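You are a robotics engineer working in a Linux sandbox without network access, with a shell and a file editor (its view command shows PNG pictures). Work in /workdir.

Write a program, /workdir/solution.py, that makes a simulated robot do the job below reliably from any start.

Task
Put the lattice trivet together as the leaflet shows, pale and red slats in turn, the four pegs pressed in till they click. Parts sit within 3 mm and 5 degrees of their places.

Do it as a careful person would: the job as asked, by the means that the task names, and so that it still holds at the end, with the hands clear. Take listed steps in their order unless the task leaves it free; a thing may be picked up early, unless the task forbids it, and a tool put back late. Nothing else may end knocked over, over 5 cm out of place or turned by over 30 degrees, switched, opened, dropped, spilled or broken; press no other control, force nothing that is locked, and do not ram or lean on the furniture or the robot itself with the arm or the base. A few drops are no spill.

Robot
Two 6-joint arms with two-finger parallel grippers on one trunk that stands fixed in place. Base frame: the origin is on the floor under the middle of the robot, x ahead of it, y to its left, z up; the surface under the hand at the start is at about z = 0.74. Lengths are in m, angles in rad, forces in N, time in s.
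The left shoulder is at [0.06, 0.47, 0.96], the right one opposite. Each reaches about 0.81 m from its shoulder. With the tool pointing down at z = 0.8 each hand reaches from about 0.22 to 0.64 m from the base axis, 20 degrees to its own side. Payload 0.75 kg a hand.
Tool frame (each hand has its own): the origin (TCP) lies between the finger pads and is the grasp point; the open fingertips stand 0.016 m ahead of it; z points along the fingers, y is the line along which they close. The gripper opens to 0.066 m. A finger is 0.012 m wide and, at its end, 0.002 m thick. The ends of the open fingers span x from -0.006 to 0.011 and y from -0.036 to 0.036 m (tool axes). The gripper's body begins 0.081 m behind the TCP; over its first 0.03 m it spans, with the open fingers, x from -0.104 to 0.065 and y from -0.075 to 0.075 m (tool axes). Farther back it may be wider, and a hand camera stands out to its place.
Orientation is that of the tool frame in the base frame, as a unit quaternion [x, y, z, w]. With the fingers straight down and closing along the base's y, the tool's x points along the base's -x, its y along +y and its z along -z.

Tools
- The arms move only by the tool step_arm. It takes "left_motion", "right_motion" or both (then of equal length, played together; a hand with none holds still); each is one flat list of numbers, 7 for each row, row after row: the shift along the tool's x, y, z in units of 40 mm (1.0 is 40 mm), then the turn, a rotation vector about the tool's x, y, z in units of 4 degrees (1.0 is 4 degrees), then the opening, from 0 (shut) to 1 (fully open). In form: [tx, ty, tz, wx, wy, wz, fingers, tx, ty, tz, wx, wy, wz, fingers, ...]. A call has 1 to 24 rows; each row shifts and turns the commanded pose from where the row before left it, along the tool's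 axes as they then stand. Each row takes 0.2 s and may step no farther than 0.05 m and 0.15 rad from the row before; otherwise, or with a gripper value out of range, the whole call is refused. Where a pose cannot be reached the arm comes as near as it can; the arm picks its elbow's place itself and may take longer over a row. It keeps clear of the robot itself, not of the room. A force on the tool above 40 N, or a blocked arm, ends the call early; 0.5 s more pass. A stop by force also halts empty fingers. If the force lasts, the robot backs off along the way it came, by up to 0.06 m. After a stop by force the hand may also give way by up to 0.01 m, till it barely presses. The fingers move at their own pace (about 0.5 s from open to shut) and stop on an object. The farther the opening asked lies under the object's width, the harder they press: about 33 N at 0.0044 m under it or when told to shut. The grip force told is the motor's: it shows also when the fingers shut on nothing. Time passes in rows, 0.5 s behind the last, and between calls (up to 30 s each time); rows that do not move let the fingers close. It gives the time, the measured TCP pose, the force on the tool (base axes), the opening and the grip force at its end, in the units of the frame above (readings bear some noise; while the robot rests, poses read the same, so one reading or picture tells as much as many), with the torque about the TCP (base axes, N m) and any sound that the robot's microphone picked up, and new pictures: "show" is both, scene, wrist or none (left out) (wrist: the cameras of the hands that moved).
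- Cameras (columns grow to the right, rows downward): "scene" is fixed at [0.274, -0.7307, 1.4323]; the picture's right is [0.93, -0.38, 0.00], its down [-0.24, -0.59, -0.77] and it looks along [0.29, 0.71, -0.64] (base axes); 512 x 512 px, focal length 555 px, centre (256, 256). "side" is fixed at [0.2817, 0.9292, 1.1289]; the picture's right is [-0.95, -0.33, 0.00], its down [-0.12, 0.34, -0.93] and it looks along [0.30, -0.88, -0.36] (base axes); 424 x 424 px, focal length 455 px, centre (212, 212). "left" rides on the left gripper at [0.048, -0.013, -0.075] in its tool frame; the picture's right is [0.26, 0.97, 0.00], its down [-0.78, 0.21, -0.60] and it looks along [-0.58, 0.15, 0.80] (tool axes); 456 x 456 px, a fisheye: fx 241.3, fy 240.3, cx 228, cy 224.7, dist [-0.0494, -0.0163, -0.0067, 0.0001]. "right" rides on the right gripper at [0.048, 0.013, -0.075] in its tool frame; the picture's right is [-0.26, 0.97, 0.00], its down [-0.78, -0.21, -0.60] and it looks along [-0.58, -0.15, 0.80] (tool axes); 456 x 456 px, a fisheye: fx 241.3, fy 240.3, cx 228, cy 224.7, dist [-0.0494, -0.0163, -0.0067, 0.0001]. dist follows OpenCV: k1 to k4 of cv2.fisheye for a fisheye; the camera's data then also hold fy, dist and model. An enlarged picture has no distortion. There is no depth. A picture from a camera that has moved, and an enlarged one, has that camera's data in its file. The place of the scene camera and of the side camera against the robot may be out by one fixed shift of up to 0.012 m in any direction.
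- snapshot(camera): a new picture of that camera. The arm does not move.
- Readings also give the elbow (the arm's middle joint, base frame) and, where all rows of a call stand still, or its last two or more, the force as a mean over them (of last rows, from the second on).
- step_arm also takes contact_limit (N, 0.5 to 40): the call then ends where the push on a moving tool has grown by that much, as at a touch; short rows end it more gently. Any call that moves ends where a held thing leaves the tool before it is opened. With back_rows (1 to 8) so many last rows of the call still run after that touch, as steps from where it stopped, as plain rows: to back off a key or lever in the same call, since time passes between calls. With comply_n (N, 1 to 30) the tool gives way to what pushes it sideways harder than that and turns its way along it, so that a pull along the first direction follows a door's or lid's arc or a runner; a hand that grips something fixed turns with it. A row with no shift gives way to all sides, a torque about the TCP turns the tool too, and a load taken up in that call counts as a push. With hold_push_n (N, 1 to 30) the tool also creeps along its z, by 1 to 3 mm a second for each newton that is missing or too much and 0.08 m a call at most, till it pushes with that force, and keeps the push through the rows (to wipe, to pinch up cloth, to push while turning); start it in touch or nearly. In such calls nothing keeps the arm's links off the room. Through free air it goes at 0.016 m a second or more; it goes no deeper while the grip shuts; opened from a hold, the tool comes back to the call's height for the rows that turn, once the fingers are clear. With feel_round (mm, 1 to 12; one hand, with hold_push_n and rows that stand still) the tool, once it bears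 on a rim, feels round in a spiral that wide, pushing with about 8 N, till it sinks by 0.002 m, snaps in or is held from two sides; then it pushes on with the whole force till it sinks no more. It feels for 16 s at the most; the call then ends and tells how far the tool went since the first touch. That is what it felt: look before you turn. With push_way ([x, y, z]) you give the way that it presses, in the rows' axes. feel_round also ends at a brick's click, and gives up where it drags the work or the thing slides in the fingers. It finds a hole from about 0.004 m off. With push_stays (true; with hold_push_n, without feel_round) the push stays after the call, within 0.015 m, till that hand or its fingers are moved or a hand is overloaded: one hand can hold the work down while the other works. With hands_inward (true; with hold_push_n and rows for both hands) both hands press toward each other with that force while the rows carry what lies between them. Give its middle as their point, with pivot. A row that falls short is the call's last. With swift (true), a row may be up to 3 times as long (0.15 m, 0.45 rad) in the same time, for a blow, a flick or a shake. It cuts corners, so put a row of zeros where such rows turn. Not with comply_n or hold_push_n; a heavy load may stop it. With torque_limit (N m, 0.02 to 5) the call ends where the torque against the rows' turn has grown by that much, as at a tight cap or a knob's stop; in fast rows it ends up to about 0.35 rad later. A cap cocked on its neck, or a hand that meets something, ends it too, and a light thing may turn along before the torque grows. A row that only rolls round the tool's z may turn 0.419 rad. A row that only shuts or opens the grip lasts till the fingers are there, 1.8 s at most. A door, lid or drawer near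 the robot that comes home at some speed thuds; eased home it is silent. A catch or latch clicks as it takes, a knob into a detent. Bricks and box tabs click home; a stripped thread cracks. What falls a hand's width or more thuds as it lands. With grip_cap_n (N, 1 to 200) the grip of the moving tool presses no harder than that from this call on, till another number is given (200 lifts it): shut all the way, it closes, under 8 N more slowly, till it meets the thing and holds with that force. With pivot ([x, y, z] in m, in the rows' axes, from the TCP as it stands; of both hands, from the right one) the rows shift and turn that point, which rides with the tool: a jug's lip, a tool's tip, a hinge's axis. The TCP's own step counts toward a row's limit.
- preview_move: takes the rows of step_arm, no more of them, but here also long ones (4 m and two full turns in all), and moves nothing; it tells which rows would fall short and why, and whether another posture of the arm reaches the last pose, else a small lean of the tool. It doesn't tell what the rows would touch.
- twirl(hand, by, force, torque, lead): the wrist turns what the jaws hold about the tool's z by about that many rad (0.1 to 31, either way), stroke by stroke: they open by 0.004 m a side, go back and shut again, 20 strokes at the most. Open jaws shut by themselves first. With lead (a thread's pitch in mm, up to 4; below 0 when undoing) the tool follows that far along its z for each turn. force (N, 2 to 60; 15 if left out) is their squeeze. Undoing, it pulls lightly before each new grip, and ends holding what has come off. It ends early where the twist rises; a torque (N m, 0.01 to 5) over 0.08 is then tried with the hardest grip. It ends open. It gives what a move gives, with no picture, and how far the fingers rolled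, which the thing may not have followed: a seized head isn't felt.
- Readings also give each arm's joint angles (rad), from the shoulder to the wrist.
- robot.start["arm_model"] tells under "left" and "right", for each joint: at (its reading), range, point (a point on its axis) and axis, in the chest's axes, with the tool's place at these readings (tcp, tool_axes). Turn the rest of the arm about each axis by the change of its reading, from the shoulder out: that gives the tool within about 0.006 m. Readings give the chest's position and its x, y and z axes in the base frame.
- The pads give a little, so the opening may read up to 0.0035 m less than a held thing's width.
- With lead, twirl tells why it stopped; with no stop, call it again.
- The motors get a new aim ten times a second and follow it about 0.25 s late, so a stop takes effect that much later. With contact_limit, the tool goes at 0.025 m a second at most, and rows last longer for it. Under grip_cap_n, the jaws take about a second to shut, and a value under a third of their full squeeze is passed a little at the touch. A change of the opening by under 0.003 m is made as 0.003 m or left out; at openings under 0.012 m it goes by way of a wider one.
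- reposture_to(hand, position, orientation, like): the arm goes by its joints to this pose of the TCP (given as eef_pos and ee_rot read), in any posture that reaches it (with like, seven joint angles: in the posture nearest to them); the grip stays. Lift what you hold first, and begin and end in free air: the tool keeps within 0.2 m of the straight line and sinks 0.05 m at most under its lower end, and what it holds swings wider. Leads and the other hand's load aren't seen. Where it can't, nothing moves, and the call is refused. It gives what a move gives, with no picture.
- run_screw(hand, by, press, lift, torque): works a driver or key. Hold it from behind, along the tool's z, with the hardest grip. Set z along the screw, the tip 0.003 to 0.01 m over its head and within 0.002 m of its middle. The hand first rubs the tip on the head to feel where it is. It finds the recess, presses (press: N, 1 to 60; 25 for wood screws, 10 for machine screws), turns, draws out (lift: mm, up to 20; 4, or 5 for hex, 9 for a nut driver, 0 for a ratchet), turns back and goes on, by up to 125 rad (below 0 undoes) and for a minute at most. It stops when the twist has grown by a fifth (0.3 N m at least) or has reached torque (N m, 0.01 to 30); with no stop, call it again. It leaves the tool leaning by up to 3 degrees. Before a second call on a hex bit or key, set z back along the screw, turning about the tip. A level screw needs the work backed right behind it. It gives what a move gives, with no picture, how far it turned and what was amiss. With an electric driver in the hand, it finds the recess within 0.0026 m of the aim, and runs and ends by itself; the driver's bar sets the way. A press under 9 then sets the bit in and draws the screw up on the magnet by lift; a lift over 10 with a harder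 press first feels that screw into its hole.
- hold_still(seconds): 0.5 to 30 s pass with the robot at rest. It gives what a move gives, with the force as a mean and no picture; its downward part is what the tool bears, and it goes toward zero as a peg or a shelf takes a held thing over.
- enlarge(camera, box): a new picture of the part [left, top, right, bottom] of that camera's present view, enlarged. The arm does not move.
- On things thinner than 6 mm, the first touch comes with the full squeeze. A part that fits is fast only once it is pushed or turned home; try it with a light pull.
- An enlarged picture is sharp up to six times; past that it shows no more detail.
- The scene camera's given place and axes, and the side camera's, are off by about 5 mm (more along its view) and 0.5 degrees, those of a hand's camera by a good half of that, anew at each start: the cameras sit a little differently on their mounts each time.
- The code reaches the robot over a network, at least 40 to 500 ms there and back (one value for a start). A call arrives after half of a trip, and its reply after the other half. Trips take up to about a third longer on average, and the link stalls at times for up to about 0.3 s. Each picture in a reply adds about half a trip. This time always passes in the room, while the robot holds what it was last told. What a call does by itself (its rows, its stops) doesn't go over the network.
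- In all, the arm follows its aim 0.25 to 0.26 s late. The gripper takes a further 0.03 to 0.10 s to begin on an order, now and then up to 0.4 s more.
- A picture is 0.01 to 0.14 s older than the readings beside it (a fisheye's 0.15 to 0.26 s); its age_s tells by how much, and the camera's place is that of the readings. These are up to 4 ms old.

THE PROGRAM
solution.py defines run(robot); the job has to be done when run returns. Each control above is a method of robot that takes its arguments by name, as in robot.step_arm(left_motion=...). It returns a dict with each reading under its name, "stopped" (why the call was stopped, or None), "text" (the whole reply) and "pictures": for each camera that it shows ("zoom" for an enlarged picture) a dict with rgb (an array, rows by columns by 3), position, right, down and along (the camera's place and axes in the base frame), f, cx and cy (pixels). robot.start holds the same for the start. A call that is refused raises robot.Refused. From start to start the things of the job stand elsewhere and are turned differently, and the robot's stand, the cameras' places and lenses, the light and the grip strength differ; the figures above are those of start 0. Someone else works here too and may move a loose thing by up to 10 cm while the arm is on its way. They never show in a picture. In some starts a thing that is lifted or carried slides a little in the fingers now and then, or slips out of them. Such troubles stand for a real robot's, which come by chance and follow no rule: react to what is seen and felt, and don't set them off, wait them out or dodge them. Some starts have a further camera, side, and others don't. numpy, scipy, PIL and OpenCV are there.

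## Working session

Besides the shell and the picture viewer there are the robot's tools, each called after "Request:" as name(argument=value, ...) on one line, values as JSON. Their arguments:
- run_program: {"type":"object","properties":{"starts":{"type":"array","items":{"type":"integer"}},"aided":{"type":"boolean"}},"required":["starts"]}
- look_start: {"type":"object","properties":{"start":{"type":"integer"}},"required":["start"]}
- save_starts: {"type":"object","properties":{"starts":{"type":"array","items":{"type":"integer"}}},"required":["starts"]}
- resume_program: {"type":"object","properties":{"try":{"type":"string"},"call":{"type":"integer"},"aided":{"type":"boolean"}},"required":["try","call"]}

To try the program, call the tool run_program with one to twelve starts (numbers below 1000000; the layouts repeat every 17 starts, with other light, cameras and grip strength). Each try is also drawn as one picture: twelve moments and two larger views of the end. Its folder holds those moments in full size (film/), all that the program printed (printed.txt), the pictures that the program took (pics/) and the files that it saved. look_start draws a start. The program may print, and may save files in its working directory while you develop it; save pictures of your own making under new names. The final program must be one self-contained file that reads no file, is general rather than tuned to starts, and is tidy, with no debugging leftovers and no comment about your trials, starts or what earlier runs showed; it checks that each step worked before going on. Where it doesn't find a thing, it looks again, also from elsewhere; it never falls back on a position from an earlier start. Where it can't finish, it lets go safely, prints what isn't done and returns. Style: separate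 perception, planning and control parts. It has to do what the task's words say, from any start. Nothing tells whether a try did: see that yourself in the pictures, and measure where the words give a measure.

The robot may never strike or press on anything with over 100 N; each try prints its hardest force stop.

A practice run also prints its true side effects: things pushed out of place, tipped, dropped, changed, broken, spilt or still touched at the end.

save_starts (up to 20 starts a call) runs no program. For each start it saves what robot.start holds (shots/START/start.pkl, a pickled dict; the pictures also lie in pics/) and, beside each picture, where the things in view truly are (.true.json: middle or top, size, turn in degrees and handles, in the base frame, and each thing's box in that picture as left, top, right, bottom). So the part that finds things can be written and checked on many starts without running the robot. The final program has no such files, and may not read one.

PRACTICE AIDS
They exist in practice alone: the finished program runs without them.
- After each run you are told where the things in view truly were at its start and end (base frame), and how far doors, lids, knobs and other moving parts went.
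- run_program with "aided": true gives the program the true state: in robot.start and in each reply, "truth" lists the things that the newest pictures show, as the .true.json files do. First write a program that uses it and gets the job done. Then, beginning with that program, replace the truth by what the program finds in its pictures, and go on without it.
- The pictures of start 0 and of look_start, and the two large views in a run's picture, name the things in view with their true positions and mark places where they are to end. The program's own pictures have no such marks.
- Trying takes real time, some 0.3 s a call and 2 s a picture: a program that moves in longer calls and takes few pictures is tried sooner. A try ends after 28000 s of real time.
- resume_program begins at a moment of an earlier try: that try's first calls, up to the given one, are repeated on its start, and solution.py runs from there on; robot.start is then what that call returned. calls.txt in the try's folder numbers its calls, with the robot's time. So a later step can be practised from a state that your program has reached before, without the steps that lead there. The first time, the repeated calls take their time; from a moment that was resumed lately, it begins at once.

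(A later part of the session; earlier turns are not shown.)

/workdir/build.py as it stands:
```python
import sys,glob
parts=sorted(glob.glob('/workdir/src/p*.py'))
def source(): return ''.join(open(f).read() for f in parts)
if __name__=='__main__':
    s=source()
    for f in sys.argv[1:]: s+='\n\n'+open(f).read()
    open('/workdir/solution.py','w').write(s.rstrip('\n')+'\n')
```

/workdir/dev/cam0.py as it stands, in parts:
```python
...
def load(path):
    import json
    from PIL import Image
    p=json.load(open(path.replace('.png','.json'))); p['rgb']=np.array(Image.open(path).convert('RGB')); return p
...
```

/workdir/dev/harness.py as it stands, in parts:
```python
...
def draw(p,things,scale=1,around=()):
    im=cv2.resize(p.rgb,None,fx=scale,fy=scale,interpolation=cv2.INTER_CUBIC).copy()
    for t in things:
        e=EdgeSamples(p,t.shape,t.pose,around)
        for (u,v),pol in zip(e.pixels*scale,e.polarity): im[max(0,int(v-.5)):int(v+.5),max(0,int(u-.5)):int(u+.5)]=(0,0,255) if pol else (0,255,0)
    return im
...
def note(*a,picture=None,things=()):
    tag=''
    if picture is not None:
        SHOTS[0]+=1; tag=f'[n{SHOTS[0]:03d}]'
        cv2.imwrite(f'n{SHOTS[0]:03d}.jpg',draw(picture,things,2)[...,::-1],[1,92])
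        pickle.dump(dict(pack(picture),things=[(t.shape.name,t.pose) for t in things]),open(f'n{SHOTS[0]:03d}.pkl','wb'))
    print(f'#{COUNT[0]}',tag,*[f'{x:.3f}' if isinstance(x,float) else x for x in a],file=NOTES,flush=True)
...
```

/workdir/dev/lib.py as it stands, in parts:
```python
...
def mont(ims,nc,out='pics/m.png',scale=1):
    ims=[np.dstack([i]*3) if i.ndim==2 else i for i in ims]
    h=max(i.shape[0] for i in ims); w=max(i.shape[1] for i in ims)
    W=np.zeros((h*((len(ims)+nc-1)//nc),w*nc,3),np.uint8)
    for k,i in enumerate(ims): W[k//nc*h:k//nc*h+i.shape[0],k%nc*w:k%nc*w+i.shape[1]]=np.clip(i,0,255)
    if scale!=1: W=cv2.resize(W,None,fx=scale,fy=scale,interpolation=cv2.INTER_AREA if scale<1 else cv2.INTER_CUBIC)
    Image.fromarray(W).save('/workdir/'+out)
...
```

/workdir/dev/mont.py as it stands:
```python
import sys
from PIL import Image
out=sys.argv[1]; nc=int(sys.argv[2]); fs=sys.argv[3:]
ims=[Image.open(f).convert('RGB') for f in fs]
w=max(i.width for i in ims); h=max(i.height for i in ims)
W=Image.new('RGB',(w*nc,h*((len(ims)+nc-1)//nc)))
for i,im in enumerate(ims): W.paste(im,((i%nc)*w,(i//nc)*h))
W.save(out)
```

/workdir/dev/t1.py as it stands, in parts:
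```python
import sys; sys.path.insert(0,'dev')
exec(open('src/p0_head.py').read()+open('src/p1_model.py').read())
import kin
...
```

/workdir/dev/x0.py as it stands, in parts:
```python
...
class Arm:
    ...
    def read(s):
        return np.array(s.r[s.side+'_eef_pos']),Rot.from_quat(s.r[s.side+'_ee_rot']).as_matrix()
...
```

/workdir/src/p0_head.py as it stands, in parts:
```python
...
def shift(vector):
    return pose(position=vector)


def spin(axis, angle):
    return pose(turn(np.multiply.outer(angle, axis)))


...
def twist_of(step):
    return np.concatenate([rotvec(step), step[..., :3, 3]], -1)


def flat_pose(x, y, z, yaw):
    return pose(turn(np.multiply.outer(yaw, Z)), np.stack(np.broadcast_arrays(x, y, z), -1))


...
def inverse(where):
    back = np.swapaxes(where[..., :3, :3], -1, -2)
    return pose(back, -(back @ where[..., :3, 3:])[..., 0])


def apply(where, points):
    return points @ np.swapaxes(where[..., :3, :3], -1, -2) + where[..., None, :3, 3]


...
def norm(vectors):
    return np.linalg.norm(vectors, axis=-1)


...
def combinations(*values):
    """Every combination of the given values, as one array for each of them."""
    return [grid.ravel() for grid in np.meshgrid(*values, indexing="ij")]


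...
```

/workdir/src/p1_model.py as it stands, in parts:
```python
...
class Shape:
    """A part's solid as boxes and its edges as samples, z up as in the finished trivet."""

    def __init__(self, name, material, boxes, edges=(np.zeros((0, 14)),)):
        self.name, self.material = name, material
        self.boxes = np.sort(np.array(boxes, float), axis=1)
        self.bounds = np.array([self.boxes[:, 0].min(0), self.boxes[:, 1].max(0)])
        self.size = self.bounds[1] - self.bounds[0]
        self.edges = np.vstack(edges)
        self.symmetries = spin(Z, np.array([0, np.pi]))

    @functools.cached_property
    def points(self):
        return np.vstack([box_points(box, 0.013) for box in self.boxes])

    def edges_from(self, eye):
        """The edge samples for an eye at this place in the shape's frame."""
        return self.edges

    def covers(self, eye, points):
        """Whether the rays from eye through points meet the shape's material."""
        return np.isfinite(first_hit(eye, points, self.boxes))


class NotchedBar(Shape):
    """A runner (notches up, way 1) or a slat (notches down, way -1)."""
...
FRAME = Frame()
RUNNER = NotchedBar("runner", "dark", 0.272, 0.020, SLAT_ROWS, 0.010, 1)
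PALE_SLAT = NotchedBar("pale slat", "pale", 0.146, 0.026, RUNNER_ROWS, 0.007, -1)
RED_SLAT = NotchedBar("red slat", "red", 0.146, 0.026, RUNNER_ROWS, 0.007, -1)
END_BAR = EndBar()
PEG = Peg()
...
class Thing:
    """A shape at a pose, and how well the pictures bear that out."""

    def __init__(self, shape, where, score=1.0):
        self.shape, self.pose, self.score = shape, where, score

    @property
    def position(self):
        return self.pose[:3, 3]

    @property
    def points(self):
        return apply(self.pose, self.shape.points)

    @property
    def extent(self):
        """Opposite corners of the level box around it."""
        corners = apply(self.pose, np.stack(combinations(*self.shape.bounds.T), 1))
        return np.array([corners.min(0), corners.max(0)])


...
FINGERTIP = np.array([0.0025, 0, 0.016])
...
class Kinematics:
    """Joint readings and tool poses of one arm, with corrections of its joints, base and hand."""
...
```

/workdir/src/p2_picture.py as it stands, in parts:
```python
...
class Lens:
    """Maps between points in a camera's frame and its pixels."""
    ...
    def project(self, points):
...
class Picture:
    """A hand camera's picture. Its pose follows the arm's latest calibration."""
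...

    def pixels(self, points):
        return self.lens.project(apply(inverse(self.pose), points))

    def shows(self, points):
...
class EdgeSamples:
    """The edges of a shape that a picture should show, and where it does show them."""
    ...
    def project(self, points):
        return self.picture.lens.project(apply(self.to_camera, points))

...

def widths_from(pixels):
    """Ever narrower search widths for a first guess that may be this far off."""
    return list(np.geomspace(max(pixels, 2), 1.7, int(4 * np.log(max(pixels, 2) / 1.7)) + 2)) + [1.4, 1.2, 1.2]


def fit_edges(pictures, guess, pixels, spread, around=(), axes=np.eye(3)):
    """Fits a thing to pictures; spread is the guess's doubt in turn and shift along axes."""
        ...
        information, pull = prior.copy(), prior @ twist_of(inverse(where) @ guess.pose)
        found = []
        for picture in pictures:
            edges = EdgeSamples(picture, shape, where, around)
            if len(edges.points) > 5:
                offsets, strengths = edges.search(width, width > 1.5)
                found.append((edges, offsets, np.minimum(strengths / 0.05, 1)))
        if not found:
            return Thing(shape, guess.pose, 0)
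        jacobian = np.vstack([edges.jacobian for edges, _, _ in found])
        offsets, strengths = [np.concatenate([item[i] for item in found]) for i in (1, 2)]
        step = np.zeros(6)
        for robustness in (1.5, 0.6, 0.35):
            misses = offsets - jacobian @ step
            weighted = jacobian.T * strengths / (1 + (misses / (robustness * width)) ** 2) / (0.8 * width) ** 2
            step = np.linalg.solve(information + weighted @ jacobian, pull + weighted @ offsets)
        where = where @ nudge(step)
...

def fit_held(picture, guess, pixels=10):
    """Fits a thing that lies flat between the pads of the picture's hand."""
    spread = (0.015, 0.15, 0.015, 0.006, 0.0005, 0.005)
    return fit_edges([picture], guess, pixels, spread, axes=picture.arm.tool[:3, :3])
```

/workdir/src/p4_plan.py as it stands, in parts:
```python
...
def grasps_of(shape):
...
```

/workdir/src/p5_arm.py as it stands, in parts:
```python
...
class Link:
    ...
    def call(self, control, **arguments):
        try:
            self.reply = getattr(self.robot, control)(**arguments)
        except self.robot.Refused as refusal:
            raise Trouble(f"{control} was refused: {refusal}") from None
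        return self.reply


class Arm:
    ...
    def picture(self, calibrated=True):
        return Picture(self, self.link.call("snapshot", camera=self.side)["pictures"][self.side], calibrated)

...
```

Request:
run_program(starts=[1,9,12], aided=true)

```text
start 1: the program crashed; ended at 11 s after 5 calls; force stops 0; side effects: none; picture: runs/011_start1/film.png
truly, at the start (base frame, m): trivet frame middle [0.539, -0.002, 0.752], turned 15.0 degrees; long dark runner middle [0.535, 0.201, 0.76], turned 0.0 degrees; long dark runner middle [0.535, 0.245, 0.76], turned 0.0 degrees; long dark runner middle [0.535, 0.289, 0.76], turned 0.0 degrees; pale slat middle [0.4, -0.278, 0.763], turned -95.0 degrees; red slat middle [0.537, -0.29, 0.763], turned -95.0 degrees; pale slat middle [0.446, -0.282, 0.763], turned -95.0 degrees; red slat middle [0.583, -0.295, 0.763], turned -95.0 degrees; pale slat middle [0.486, -0.351, 0.763], turned -80.0 degrees; end bar middle [0.55, 0.339, 0.756], turned -90.0 degrees; end bar middle [0.655, -0.323, 0.756], turned -30.0 degrees; brass peg middle [0.414, 0.38, 0.757], turned -107.0 degrees; brass peg middle [0.52, 0.395, 0.77], turned 90.0 degrees; brass peg middle [0.555, 0.448, 0.747], turned 121.0 degrees; brass peg middle [0.697, 0.379, 0.757], turned -141.0 degrees; slat board middle [0.534, -0.29, 0.745], turned -95.0 degrees
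truly, at the end (base frame, m): trivet frame middle [0.539, -0.002, 0.752], turned 15.0 degrees; long dark runner middle [0.535, 0.201, 0.76], turned 0.0 degrees; long dark runner middle [0.535, 0.245, 0.76], turned 0.0 degrees; long dark runner middle [0.535, 0.289, 0.76], turned 0.0 degrees; pale slat middle [0.4, -0.278, 0.763], turned -95.0 degrees; red slat middle [0.537, -0.29, 0.763], turned -95.0 degrees; pale slat middle [0.446, -0.282, 0.763], turned -95.0 degrees; red slat middle [0.583, -0.295, 0.763], turned -95.0 degrees; pale slat middle [0.486, -0.351, 0.763], turned -80.0 degrees; end bar middle [0.55, 0.339, 0.756], turned -90.0 degrees; end bar middle [0.655, -0.323, 0.756], turned -30.0 degrees; brass peg middle [0.414, 0.38, 0.757], turned -107.0 degrees; brass peg middle [0.52, 0.395, 0.77], turned 90.0 degrees; brass peg middle [0.555, 0.448, 0.747], turned 121.0 degrees; brass peg middle [0.697, 0.379, 0.757], turned -141.0 degrees; trivet leaflet middle [0.815, 0.0, 0.873], turned -90.0 degrees
Traceback (most recent call last):
  File "solution.py", line 1527, in run
    h=setup(robot); steps=[0,1,2]
  File "solution.py", line 1502, in setup
    S=[]; sight(h,S,0,5,False); note('gauge',twist_of(inverse(f0)@sc.frame.pose)*1000)
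          ~~~~~^^^^^^^^^^^^^^^
  File "solution.py", line 1490, in sight
    az=k*2.4+stay; p=h.view(a,apply(h.scene.frame.pose,FRAME.edges[::12,:3]),[.17,.25,.2,.28][k%4],np.array([.5*np.cos(az),.5*np.sin(az),.866]),calibrated)
                     ~~~~~~^^^^^^^^^^^^^^^^^^^^^^^^^^^^^^^^^^^^^^^^^^^^^^^^^^^^^^^^^^^^^^^^^^^^^^^^^^^^^^^^^^^^^^^^^^^^^^^^^^^^^^^^^^^^^^^^^^^^^^^^^^^^^^^^
  File "solution.py", line 1341, in view
    return arm.picture(calibrated)
           ~~~~~~~~~~~^^^^^^^^^^^^
  File "solution.py", line 1226, in picture
    return Picture(self, self.link.call("snapshot", camera=self.side)["pictures"][self.side], calibrated)
  File "solution.py", line 523, in __init__
    self.arm, self.joints, self.lens = arm, arm.joints, Lens(data)
                                            ^^^^^^^^^^
  File "solution.py", line 1206, in joints
    return self.nominal.joints(self.read_tool)
                               ^^^^^^^^^^^^^^
  File "solution.py", line 1202, in read_tool
    return pose(Rotation.from_quat(self.reading("ee_rot")).as_matrix(), self.reading("eef_pos"))
                                   ~~~~~~~~~~~~^^^^^^^^^^
  File "solution.py", line 1198, in reading
    return np.array(self.link.reply[f"{self.side}_{name}"])
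                    ~~~~~~~~~~~~~~~^^^^^^^^^^^^^^^^^^^^^^^
KeyError: 'left_ee_rot'

start 9: the program crashed; ended at 12 s after 5 calls; force stops 0; side effects: none; picture: runs/011_start9/film.png
truly, at the start (base frame, m): trivet frame middle [0.548, 0.012, 0.752], turned 166.0 degrees; long dark runner middle [0.585, 0.201, 0.76], turned 0.0 degrees; long dark runner middle [0.585, 0.245, 0.76], turned 0.0 degrees; long dark runner middle [0.585, 0.289, 0.76], turned 0.0 degrees; pale slat middle [0.524, -0.183, 0.763], turned -8.0 degrees; red slat middle [0.598, -0.295, 0.763], turned -92.0 degrees; pale slat middle [0.5, -0.321, 0.763], turned 78.0 degrees; red slat middle [0.641, -0.315, 0.763], turned 77.0 degrees; pale slat middle [0.552, -0.293, 0.763], turned -92.0 degrees; end bar middle [0.6, 0.339, 0.756], turned -90.0 degrees; end bar middle [0.763, -0.334, 0.755], turned 112.0 degrees; brass peg middle [0.443, 0.445, 0.747], turned 62.0 degrees; brass peg middle [0.57, 0.395, 0.77], turned 90.0 degrees; brass peg middle [0.637, 0.442, 0.747], turned -146.0 degrees; brass peg middle [0.773, 0.397, 0.752], turned -45.0 degrees; runner board middle [0.6, 0.297, 0.759], turned -90.0 degrees
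truly, at the end (base frame, m): trivet frame middle [0.548, 0.012, 0.752], turned 166.0 degrees; long dark runner middle [0.585, 0.201, 0.76], turned 0.0 degrees; long dark runner middle [0.585, 0.245, 0.76], turned 0.0 degrees; long dark runner middle [0.585, 0.289, 0.76], turned 0.0 degrees; pale slat middle [0.524, -0.183, 0.763], turned -8.0 degrees; red slat middle [0.598, -0.295, 0.763], turned -92.0 degrees; pale slat middle [0.5, -0.321, 0.763], turned 78.0 degrees; red slat middle [0.641, -0.315, 0.763], turned 77.0 degrees; pale slat middle [0.552, -0.293, 0.763], turned -92.0 degrees; end bar middle [0.6, 0.339, 0.756], turned -90.0 degrees; end bar middle [0.763, -0.334, 0.755], turned 112.0 degrees; brass peg middle [0.443, 0.445, 0.747], turned 62.0 degrees; brass peg middle [0.57, 0.395, 0.77], turned 90.0 degrees; brass peg middle [0.637, 0.442, 0.747], turned -146.0 degrees; brass peg middle [0.773, 0.397, 0.752], turned -45.0 degrees; runner board middle [0.6, 0.297, 0.759], turned -90.0 degrees
Traceback (most recent call last):
  File "solution.py", line 1527, in run
    h=setup(robot); steps=[0,1,2]
  File "solution.py", line 1502, in setup
    S=[]; sight(h,S,0,5,False); note('gauge',twist_of(inverse(f0)@sc.frame.pose)*1000)
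          ~~~~~^^^^^^^^^^^^^^^
  File "solution.py", line 1490, in sight
    az=k*2.4+stay; p=h.view(a,apply(h.scene.frame.pose,FRAME.edges[::12,:3]),[.17,.25,.2,.28][k%4],np.array([.5*np.cos(az),.5*np.sin(az),.866]),calibrated)
                     ~~~~~~^^^^^^^^^^^^^^^^^^^^^^^^^^^^^^^^^^^^^^^^^^^^^^^^^^^^^^^^^^^^^^^^^^^^^^^^^^^^^^^^^^^^^^^^^^^^^^^^^^^^^^^^^^^^^^^^^^^^^^^^^^^^^^^^
  File "solution.py", line 1341, in view
    return arm.picture(calibrated)
           ~~~~~~~~~~~^^^^^^^^^^^^
  File "solution.py", line 1226, in picture
    return Picture(self, self.link.call("snapshot", camera=self.side)["pictures"][self.side], calibrated)
  File "solution.py", line 523, in __init__
    self.arm, self.joints, self.lens = arm, arm.joints, Lens(data)
                                            ^^^^^^^^^^
  File "solution.py", line 1206, in joints
    return self.nominal.joints(self.read_tool)
                               ^^^^^^^^^^^^^^
  File "solution.py", line 1202, in read_tool
    return pose(Rotation.from_quat(self.reading("ee_rot")).as_matrix(), self.reading("eef_pos"))
                                   ~~~~~~~~~~~~^^^^^^^^^^
  File "solution.py", line 1198, in reading
    return np.array(self.link.reply[f"{self.side}_{name}"])
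                    ~~~~~~~~~~~~~~~^^^^^^^^^^^^^^^^^^^^^^^
KeyError: 'left_ee_rot'

start 12: the program crashed; ended at 10 s after 4 calls; force stops 0; side effects: none; picture: runs/011_start12/film.png
truly, at the start (base frame, m): trivet frame middle [0.458, -0.063, 0.752], turned -88.0 degrees; long dark runner middle [0.535, 0.151, 0.76], turned 0.0 degrees; long dark runner middle [0.535, 0.195, 0.76], turned 0.0 degrees; long dark runner middle [0.535, 0.239, 0.76], turned 0.0 degrees; pale slat middle [0.406, -0.364, 0.763], turned -87.0 degrees; red slat middle [0.544, -0.357, 0.763], turned -87.0 degrees; pale slat middle [0.452, -0.361, 0.763], turned -87.0 degrees; red slat middle [0.59, -0.354, 0.763], turned -87.0 degrees; pale slat middle [0.498, -0.359, 0.763], turned -87.0 degrees; end bar middle [0.55, 0.289, 0.756], turned -90.0 degrees; end bar middle [0.635, -0.265, 0.756], turned -173.0 degrees; brass peg middle [0.362, 0.348, 0.747], turned 158.0 degrees; brass peg middle [0.701, 0.307, 0.757], turned -113.0 degrees; brass peg middle [0.657, 0.386, 0.747], turned -93.0 degrees; brass peg middle [0.549, 0.395, 0.747], turned -30.0 degrees; runner board middle [0.55, 0.247, 0.759], turned -90.0 degrees
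truly, at the end (base frame, m): trivet frame middle [0.458, -0.063, 0.752], turned -88.0 degrees; long dark runner middle [0.535, 0.151, 0.76], turned 0.0 degrees; long dark runner middle [0.535, 0.195, 0.76], turned 0.0 degrees; long dark runner middle [0.535, 0.239, 0.76], turned 0.0 degrees; pale slat middle [0.406, -0.364, 0.763], turned -87.0 degrees; red slat middle [0.544, -0.357, 0.763], turned -87.0 degrees; pale slat middle [0.452, -0.361, 0.763], turned -87.0 degrees; red slat middle [0.59, -0.354, 0.763], turned -87.0 degrees; pale slat middle [0.498, -0.359, 0.763], turned -87.0 degrees; end bar middle [0.55, 0.289, 0.756], turned -90.0 degrees; end bar middle [0.635, -0.265, 0.756], turned -173.0 degrees; brass peg middle [0.362, 0.348, 0.747], turned 158.0 degrees; brass peg middle [0.701, 0.307, 0.757], turned -113.0 degrees; brass peg middle [0.657, 0.386, 0.747], turned -93.0 degrees; brass peg middle [0.549, 0.395, 0.747], turned -30.0 degrees; runner board middle [0.55, 0.247, 0.759], turned -90.0 degrees
Traceback (most recent call last):
  File "solution.py", line 1527, in run
    h=setup(robot); steps=[0,1,2]
  File "solution.py", line 1502, in setup
    S=[]; sight(h,S,0,5,False); note('gauge',twist_of(inverse(f0)@sc.frame.pose)*1000)
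          ~~~~~^^^^^^^^^^^^^^^
  File "solution.py", line 1490, in sight
    az=k*2.4+stay; p=h.view(a,apply(h.scene.frame.pose,FRAME.edges[::12,:3]),[.17,.25,.2,.28][k%4],np.array([.5*np.cos(az),.5*np.sin(az),.866]),calibrated)
                     ~~~~~~^^^^^^^^^^^^^^^^^^^^^^^^^^^^^^^^^^^^^^^^^^^^^^^^^^^^^^^^^^^^^^^^^^^^^^^^^^^^^^^^^^^^^^^^^^^^^^^^^^^^^^^^^^^^^^^^^^^^^^^^^^^^^^^^
  File "solution.py", line 1341, in view
    return arm.picture(calibrated)
           ~~~~~~~~~~~^^^^^^^^^^^^
  File "solution.py", line 1226, in picture
    return Picture(self, self.link.call("snapshot", camera=self.side)["pictures"][self.side], calibrated)
  File "solution.py", line 523, in __init__
    self.arm, self.joints, self.lens = arm, arm.joints, Lens(data)
                                            ^^^^^^^^^^
  File "solution.py", line 1206, in joints
    return self.nominal.joints(self.read_tool)
                               ^^^^^^^^^^^^^^
  File "solution.py", line 1202, in read_tool
    return pose(Rotation.from_quat(self.reading("ee_rot")).as_matrix(), self.reading("eef_pos"))
                                   ~~~~~~~~~~~~^^^^^^^^^^
  File "solution.py", line 1198, in reading
    return np.array(self.link.reply[f"{self.side}_{name}"])
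                    ~~~~~~~~~~~~~~~^^^^^^^^^^^^^^^^^^^^^^^
KeyError: 'left_ee_rot'
```

```bash
cd /workdir; python3 - <<'E'
s=open('src/p5_arm.py').read()
s=s.replace("self.reply = getattr(self.robot, control)(**arguments)","self.reply = {**self.reply, **getattr(self.robot, control)(**arguments)}")
open('src/p5_arm.py','w').write(s)
E
python3 build.py dev/harness.py dev/truth.py dev/r2.py
```

```text
(no output)
```

Request:
run_program(starts=[1], aided=true)

```text
start 1: the program ran to its end; ended at 241 s after 141 calls; force stops 0; side effects: none; picture: runs/012_start1/film.png
truly, at the start (base frame, m): trivet frame middle [0.539, -0.002, 0.752], turned 15.0 degrees; long dark runner middle [0.535, 0.201, 0.76], turned 0.0 degrees; long dark runner middle [0.535, 0.245, 0.76], turned 0.0 degrees; long dark runner middle [0.535, 0.289, 0.76], turned 0.0 degrees; pale slat middle [0.4, -0.278, 0.763], turned -95.0 degrees; red slat middle [0.537, -0.29, 0.763], turned -95.0 degrees; pale slat middle [0.446, -0.282, 0.763], turned -95.0 degrees; red slat middle [0.583, -0.295, 0.763], turned -95.0 degrees; pale slat middle [0.486, -0.351, 0.763], turned -80.0 degrees; end bar middle [0.55, 0.339, 0.756], turned -90.0 degrees; end bar middle [0.655, -0.323, 0.756], turned -30.0 degrees; brass peg middle [0.414, 0.38, 0.757], turned -107.0 degrees; brass peg middle [0.52, 0.395, 0.77], turned 90.0 degrees; brass peg middle [0.555, 0.448, 0.747], turned 121.0 degrees; brass peg middle [0.697, 0.379, 0.757], turned -141.0 degrees; slat board middle [0.534, -0.29, 0.745], turned -95.0 degrees
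truly, at the end (base frame, m): trivet frame middle [0.377, 0.014, 0.752], turned -44.0 degrees; long dark runner middle [0.377, 0.015, 0.755], turned -44.0 degrees; long dark runner middle [0.408, 0.047, 0.755], turned -44.0 degrees; long dark runner middle [0.345, -0.018, 0.755], turned -44.0 degrees; pale slat middle [0.4, -0.278, 0.763], turned -95.0 degrees; red slat middle [0.537, -0.29, 0.763], turned -95.0 degrees; pale slat middle [0.446, -0.282, 0.763], turned -95.0 degrees; red slat middle [0.583, -0.295, 0.763], turned -95.0 degrees; pale slat middle [0.486, -0.351, 0.763], turned -80.0 degrees; end bar middle [0.55, 0.339, 0.756], turned -90.0 degrees; end bar middle [0.655, -0.323, 0.756], turned -30.0 degrees; brass peg middle [0.414, 0.38, 0.757], turned -107.0 degrees; brass peg middle [0.52, 0.395, 0.77], turned 90.0 degrees; brass peg middle [0.555, 0.448, 0.747], turned 121.0 degrees; brass peg middle [0.697, 0.379, 0.757], turned -141.0 degrees; runner board middle [0.55, 0.297, 0.759], turned -90.0 degrees
```

```bash
cd /workdir; cat runs/012_start1/notes.txt
```

```text
#27  cal [1.2 1.3 0.8 1.3 1.1 1.5 2.  0.5 1.3 0.4]
#27  gauge [  0.    0.  -13.6   0.7  -2.4   0. ]
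#27  drags 1.978 2
#27  stroke right (-0.06666666666666668-0.08j) [540.3  -4.2] 14.223 [423.3  42.3] -24.955
#30 [n001] frame 0.958 0.366 [ 2.8  1.3 -0.3 -0.3 -0.2 -0. ]
#35  close_on [-1.6  0.4  9.1 -0.9 -0.3  0.6] None
#36  gap 0.010
#38  drag [-2.7  3.7 -3.2  6.6  0.6  2.4] [-0.7 -9.4  0.9] None
#43  after [432.8  38.2] -24.527
#43  drags 1.446 1
#43  stroke right (0.06666666666666665-0.08j) [432.8  38.2] -24.527 [376.7  16.6] -44.829
#45 [n002] frame 0.891 0.687 [-0.7  2.  -2.3 -0.3 -0.5 -0.1]
#50  close_on [ 1.2 -1.   0.6  0.4 -0.2 -0.1] None
#51  gap 0.010
#52  drag [ 5.1  3.9 -1.   3.5 -0.6  1.3] [ 6.3  5.  -0.2] None
#57  after [378.7  14. ] -44.672
#57  drags 0.648 0
#72  cal [1.2 1.6 0.8 1.4 1.4 1.6 1.8 0.5 1.4 0.6 0.8 1.5 0.7 0.7 1.5 1.2]
#72  == checkpoint frame
#76 [n003] pick runner 0.893 0.764 [  7.4   5.1 -11.7   3.8  -2.2   0.9]
#79  close_on [ 0.2  4.1 -1.7  0.4 -0.1  0.5] None
#80  gap 0.011
#82 [n004] load 0.753 0.525 [16.  78.7  1.5 -0.8  0.2 -5.8] 0.011
#84 [n005] load 0.628 0.540 [ 1.5 -1.4  3.6  0.6  0.3 -0.3] 0.011
#84 [n006] frame 0.950 0.235 [ 1.   1.4  1.7  0.9 -0.2  0.7]
#85  above [-2.5  5.5  2.3 -0.3  0.2 24.8]
#89  settled [-1.5 -2.7 -0.5  1.6  0.2 23.6]
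#90  down [-3.7  1.3  0.6 -0.8  0.4 -1.2] [ 0.6 -2.2  3.1]
#91 [n007] load 0.460 0.548 [-9.7 52.7  5.2  0.4  0.5 -1.7] 0.011
#95 [n008] frame 0.864 0.616 [-1.9 -0.8 -1.4 -0.3  0.2  0.1]
#95 [n009] placed 0.719 [-6.7 -0.7  1.1 -0.2 -0.1  0.1]
#95  [('long dark runner', [0.535, 0.201, 0.76], 0), ('long dark runner', [0.535, 0.245, 0.76], 0), ('long dark runner', [0.346, -0.018, 0.755], 0)]
#97 [n010] pick runner 0.956 0.685 [  2.2   3.5 -12.2   3.1  -1.5   0.4]
#102  close_on [ 3.1 -0.9  2.7  0.2 -0.1  0.5] None
#103  gap 0.011
#105 [n011] load 0.731 0.562 [13.6 -3.7  3.6 -0.1  0.2  0.1] 0.011
#107 [n012] load 0.735 0.551 [ 4.6 26.5 -3.2 -0.1 -0.1 -1.6] 0.011
#107 [n013] frame 0.933 0.247 [-0.6 -1.1 -1.3  0.2 -0.  -0.1]
#108  above [-0.5  0.1 -2.7  0.9 -1.3 25.3]
#112  settled [ 1.5 -5.4 -2.9  0.8 -0.2 25.2]
#113  down [-0.  -3.4  1.8 -0.9  0.1  0.1] [ 0.9 -2.9  2.9]
#114 [n014] load 0.523 0.544 [ 4.6 97.   7.7 -0.1  0.8 -6.5] 0.011
#118 [n015] frame 0.887 0.534 [-1.6 -1.6 -0.4 -0.5 -0.1 -0. ]
#118 [n016] placed 0.811 [ 6.3 -0.5  0.9 -0.1 -0.1 -0.1]
#118  [('long dark runner', [0.377, 0.015, 0.755], 0), ('long dark runner', [0.535, 0.245, 0.76], 0), ('long dark runner', [0.346, -0.018, 0.755], 0)]
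#120 [n017] pick runner 0.943 0.605 [ -0.    3.5 -12.6   3.4  -1.7  -0. ]
#125  close_on [ 8.8 -7.4  2.  -2.6 -1.5 -3.1] None
#126  gap 0.011
#128 [n018] load 0.740 0.560 [ 22.1 -71.3   1.5  -2.2  -0.1  -2. ] 0.011
#130 [n019] load 0.625 0.560 [  6.7 -49.   -0.7  -0.2  -0.1   5.8] 0.011
#130 [n020] frame 0.934 0.230 [-1.1  0.5  0.9 -0.4  0.1 -0.3]
#131  above [ 3.7 -5.3 -9.   0.7 -1.3 28.9]
#135  settled [ 2.1  0.4  1.7  0.1  0.1 23.7]
#136     reply stopped in row 2 (left hand): the force on the tool changed by as much as was asked; the commanded pose now lies on the row's line, as far along as the tool got []
#136  down [ 2.9 -7.8  1.1  0.3  0.1 19. ] [-0.5  1.5 -3.2]
#137 [n021] load 0.667 0.573 [-2.5 21.9  2.3 -0.7  0.4 -5.9] 0.011
#141 [n022] frame 0.627 0.604 [ 1.  -0.8  0.1  0.   0.2 -0. ]
#141 [n023] placed 0.813 [10.6  7.6  0.5 -0.3 -0.3  1.1]
#141  [('long dark runner', [0.377, 0.015, 0.755], 0), ('long dark runner', [0.408, 0.047, 0.755], 0), ('long dark runner', [0.345, -0.018, 0.755], 0)]
```

```bash
cd /workdir/runs/012_start1; python3 ../../dev/mont.py ../../pics/m.png 2 n004.jpg n005.jpg n018.jpg n021.jpg
```

```text
(no output)
```

View /workdir/pics/m.png

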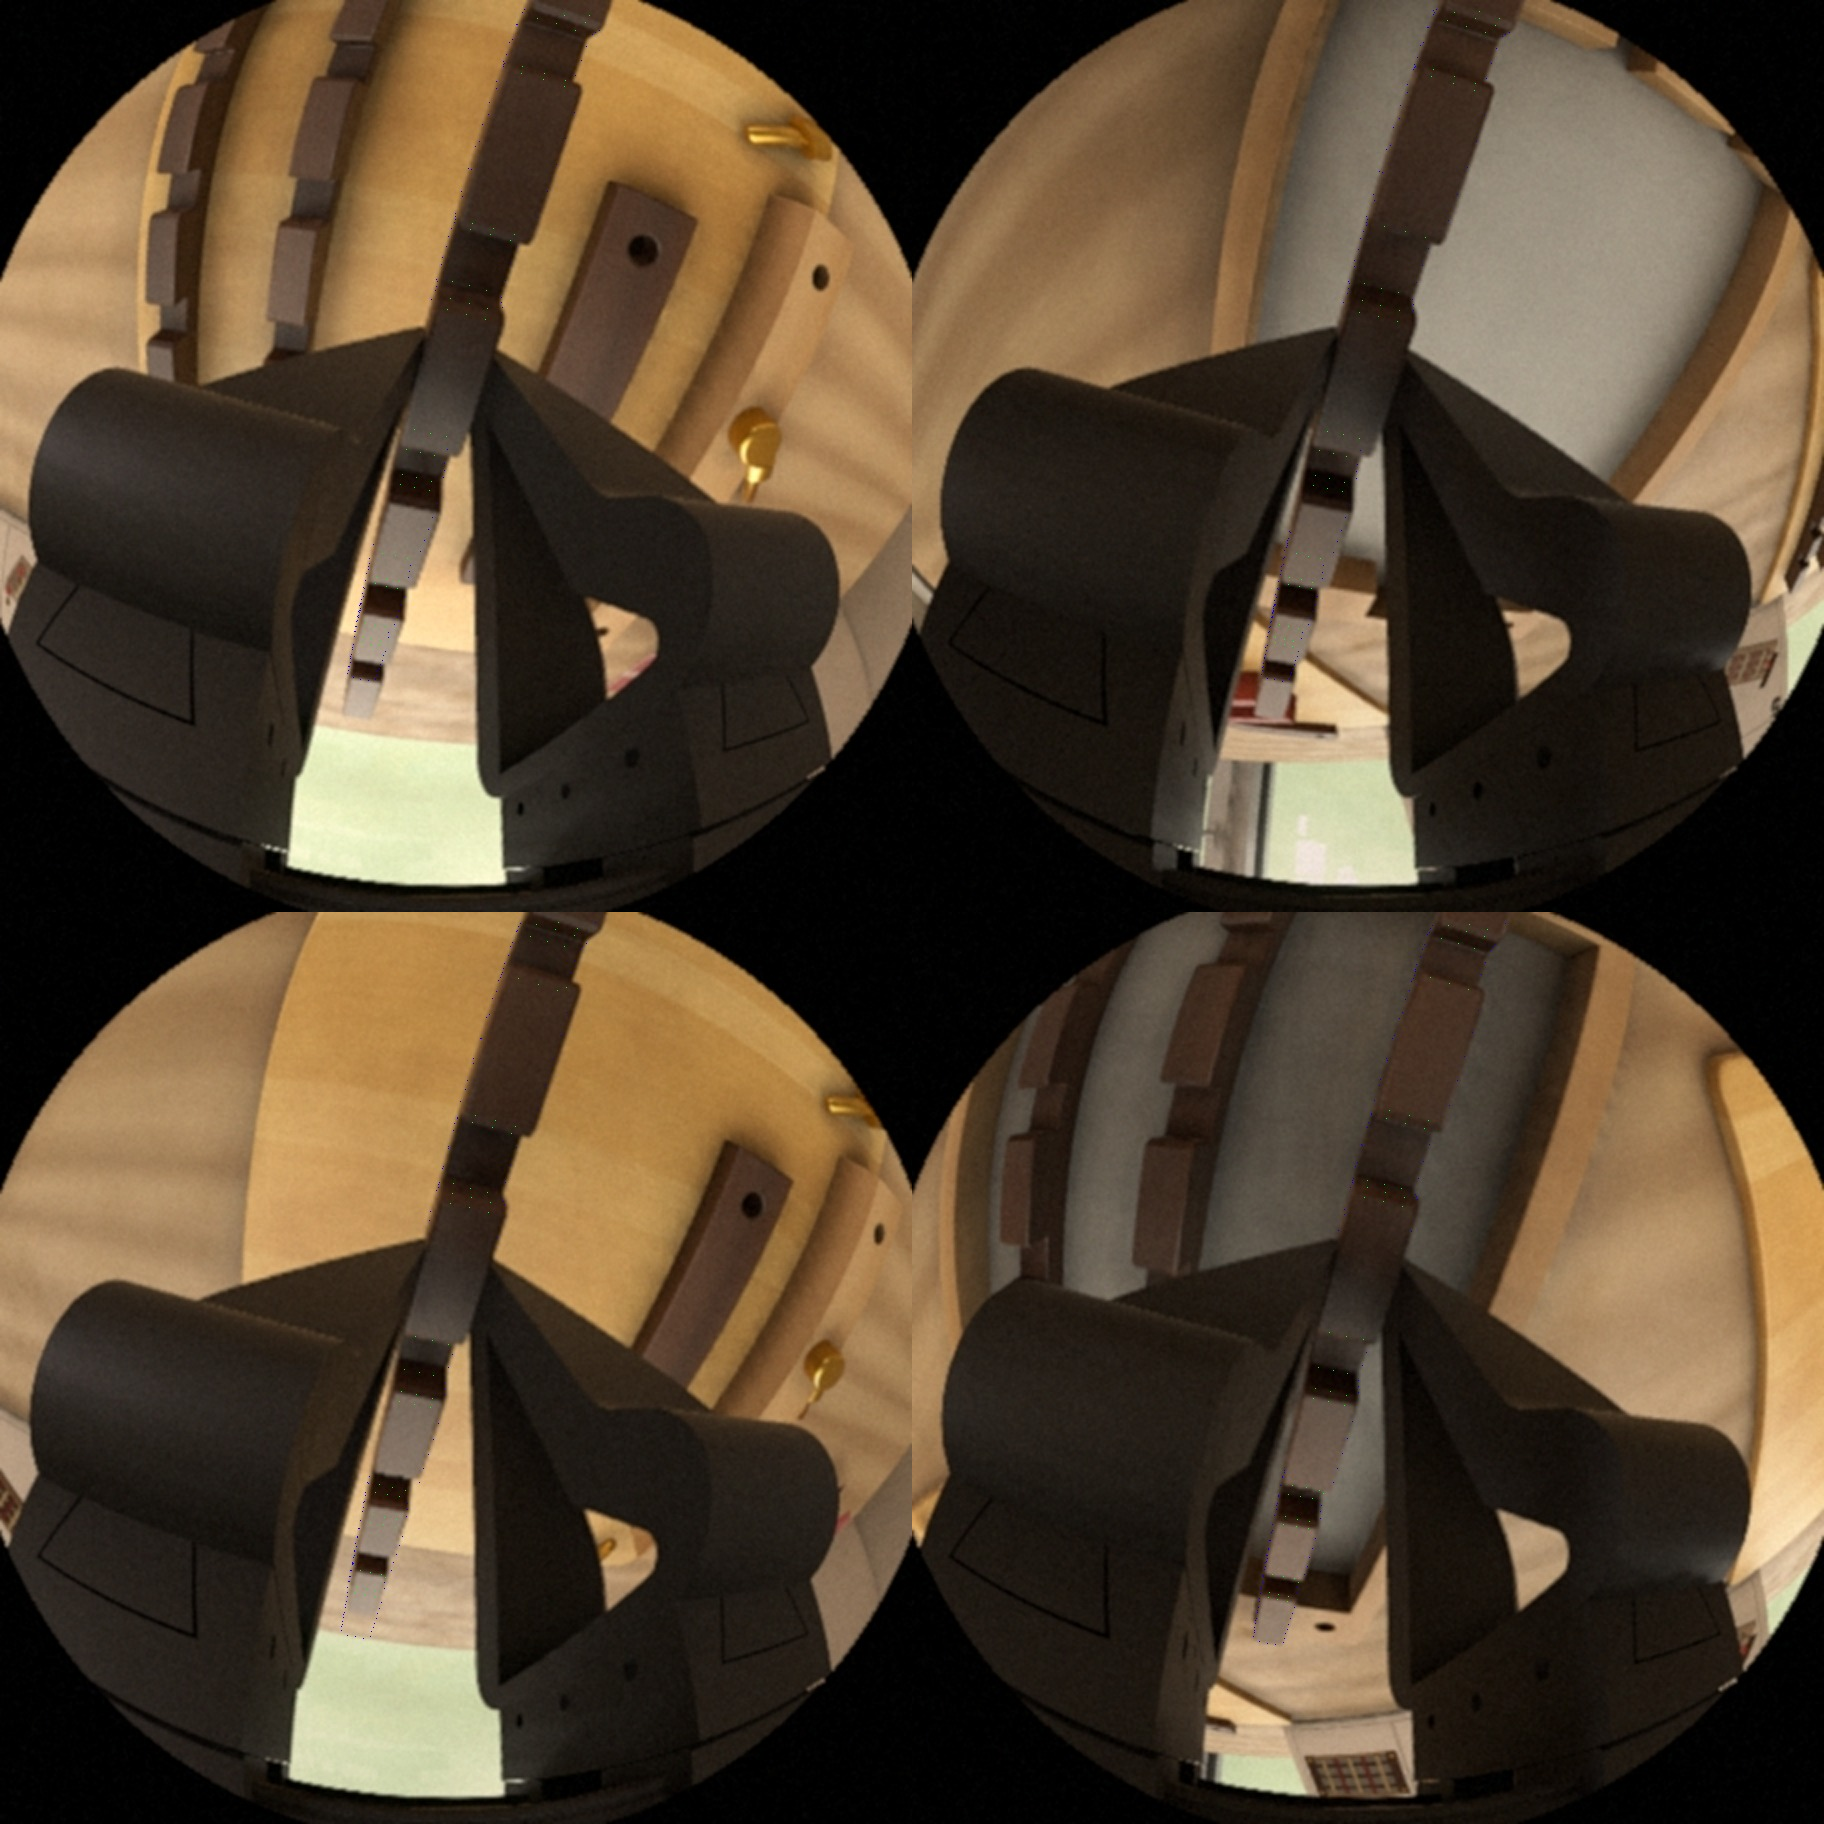

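```bash
cd /workdir; python3 - <<'E'
s=open('src/p2_picture.py').read()
s=s.replace('''    def pixels(self, points):
        return self.lens.project(apply(inverse(self.pose), points))
''','''    @functools.cached_property
    def edginess(self):
        """How strong an edge runs near each pixel, for eight directions of its normal."""
        down, right = np.gradient(self.log, axis=(0, 1))
        maps = []
        for angle in np.arange(8) * np.pi / 8:
            slope = norm(right * np.float32(np.cos(angle)) + down * np.float32(np.sin(angle))) * self.usable
            slope = cv2.dilate(slope / (slope + 0.08), np.ones((3, 3)))
            maps.append(cv2.GaussianBlur(slope, (0, 0), 1) - 0.5 * cv2.GaussianBlur(slope, (0, 0), 6))
        return np.array(maps)

    def pixels(self, points):
        return self.lens.project(apply(inverse(self.pose), points))
''')
s=s.replace('''def widths_from(pixels):''','''def likely_poses(picture, guess, poses, count, around=()):
    """Those of many poses near a guess whose edges agree best with a picture, and differ."""
    edges = EdgeSamples(picture, guess.shape, guess.pose, around)
    some = np.s_[::1 + len(edges.points) // 200]
    pixels = picture.lens.project(apply(inverse(picture.pose) @ poses, edges.points[some]))
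    columns, rows = np.moveaxis(np.clip(pixels, 0, picture.lens.size - 1).astype(int), -1, 0)
    directions = np.round(np.arctan2(*edges.normals[some].T[::-1]) * 8 / np.pi).astype(int) % 8
    weights = np.bincount(directions)[directions] ** -0.5
    scores, chosen = picture.edginess[directions, rows, columns] @ weights, []
    while len(chosen) < count and len(weights):
        best = np.argmax(scores)
        chosen.append(poses[best])
        scores[norm(pixels - pixels[best]).max(1) < 5] = -np.inf
    return chosen


def widths_from(pixels):''')
old=s[s.index("def fit_held("):]
new='''def fit_held(picture, guess):
    """Fits a thing that lies flat between the pads of the picture's hand, and may have slid."""
    tool, grid = picture.arm.tool, np.arange(-5, 6) * 0.0016
    x, z, pitch = combinations(grid, grid[1:-1], np.arange(-14, 15) * (0.06 if guess.shape is PEG else 0.016))
    pad = tool @ shift(FINGERTIP - 0.006 * Z)
    poses = pad @ flat_pose(x, 0, z, 0) @ spin(Y, pitch) @ inverse(pad) @ guess.pose
    spread = (0.015, 0.1, 0.015, 0.004, 0.0005, 0.003)
    fits = [fit_edges([picture], Thing(guess.shape, where), 2.5, spread, axes=tool[:3, :3])
            for where in [guess.pose] + likely_poses(picture, guess, poses, 4)]
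    return max(fits, key=lambda fit: fit.evidence)


'''
s=s.replace(old,new)
s=s.replace("return Thing(shape, guess.pose, 0)","return Thing(shape, guess.pose, 0)")
open('src/p2_picture.py','w').write(s)
s=open('src/p1_model.py').read()
s=s.replace('''    """A shape at a pose, and how well the pictures bear that out."""

''','''    """A shape at a pose, and how well the pictures bear that out."""

    evidence = seen = 0.0

''')
open('src/p1_model.py','w').write(s)
s=open('dev/harness.py').read()
s=s.replace("im[max(0,int(v-.5)):int(v+.5),max(0,int(u-.5)):int(u+.5)]=(0,0,255) if pol else (0,255,0)","im[max(0,int(v-.5)):int(v+1.5),max(0,int(u-.5)):int(u+1.5)]=(0,160,255) if pol else (0,255,0)").replace("n{SHOTS[0]:03d}.jpg',draw(picture,things,2)[...,::-1],[1,92]","n{SHOTS[0]:03d}.png',draw(picture,things,2)[...,::-1]")
open('dev/harness.py','w').write(s)
E
cat >> dev/lib.py <<'E'
SHAPES={s.name:s for s in (FRAME,RUNNER,PALE_SLAT,RED_SLAT,END_BAR,PEG)}
class FakeArm:
    def __init__(s,d):
        s.side,s.joints,s.mount,s.gap=d['side'],d['joints'],d['mount'],d['gap']; s.kinematics=Kinematics(s.side); s.kinematics.__dict__.update(d['kin']); s.tool=s.kinematics.tool(s.joints); s.lens=Lens(d['data'])
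def unpack(d): return Picture(FakeArm(d),d['data'])
def noted(run,n):
    d=pickle.load(open(glob.glob(f'/workdir/runs/{run}/n{n:03d}.pkl')[0],'rb'))
    return unpack(d),[Thing(SHAPES[k],w) for k,w in d['things'] if k in SHAPES]
E
cd dev; cat > t5.py <<'E'
from lib import *
ims=[]; G=grasps_of(RUNNER); allg=(RUNNER.symmetries[:,None]@G.poses).reshape(-1,4,4)
for first,ns in ((3,(4,5,7)),(10,(11,12,14)),(17,(18,19,21))):
  p0,(t0,)=noted('012_start1',first); want=inverse(t0.pose)@shift(-.015*Z)@p0.arm.tool@shift(.045*Z)
  g=allg[np.argmin(norm(twist_of(inverse(allg)@want)*[.1,.1,.1,1,1,1]))]
  for n in ns:
    p,_=noted('012_start1',n); t=time.time(); guess=Thing(RUNNER,p.arm.tool@inverse(g)); f=fit_held(p,guess)
    f0=fit_edges([p],guess,2.5,(0.015, 0.1, 0.015, 0.004, 0.0005, 0.003),axes=p.arm.tool[:3,:3])
    print(n,round(f.score,2),round(f.evidence,3),twist_of(inverse(guess.pose)@f.pose)*1000,round(f0.evidence,3),twist_of(inverse(guess.pose)@f0.pose)*1000,round(time.time()-t,2))
    ims.append(draw(p,[f],2)[:760,300:650])
mont(ims[:2]+ims[6:],5)
E
python3 t5.py
```

```text
4 0.84 0.266 [ 16.58 -18.8   -1.57   0.01  -0.08   0.65] 0.266 [ 16.58 -18.8   -1.57   0.01  -0.08   0.65] 0.22
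5 0.66 0.205 [ 12.54 -21.75  -0.04  -0.09   0.03   0.91] 0.205 [ 12.59 -21.62  -0.05  -0.09   0.03   0.9 ] 0.19
7 0.52 0.203 [14.6  39.    3.65 -0.11  0.34 -0.67] 0.192 [14.2  33.89  3.46  0.24  0.39 -1.1 ] 0.19
11 0.74 0.268 [14.75 -5.07  3.15 -0.04  0.14  0.2 ] 0.25 [14.77 -9.25  3.    0.22  0.16 -0.13] 0.19
12 0.74 0.217 [12.37 22.56  0.26 -0.14  0.06 -1.49] 0.214 [12.1  22.74  0.23 -0.12  0.07 -1.5 ] 0.19
14 0.59 0.197 [16.73 22.86  1.3  -0.06  0.34 -1.5 ] 0.197 [16.73 22.86  1.3  -0.06  0.34 -1.5 ] 0.19
18 0.87 0.246 [13.58  1.78  3.85 -3.31  0.05 -3.36] 0.168 [11.68 -1.09  4.01 -1.85  0.12 -4.2 ] 0.19
19 0.77 0.229 [15.26  4.19  5.26 -3.26  0.11 -3.46] 0.227 [14.78  5.27  5.42 -3.17  0.11 -3.42] 0.19
21 0.66 0.241 [  15.13 -100.44    1.91   -2.84    0.19   -2.32] 0.211 [ 15.75 -95.13   2.96  -2.52   0.21  -2.11] 0.19
```

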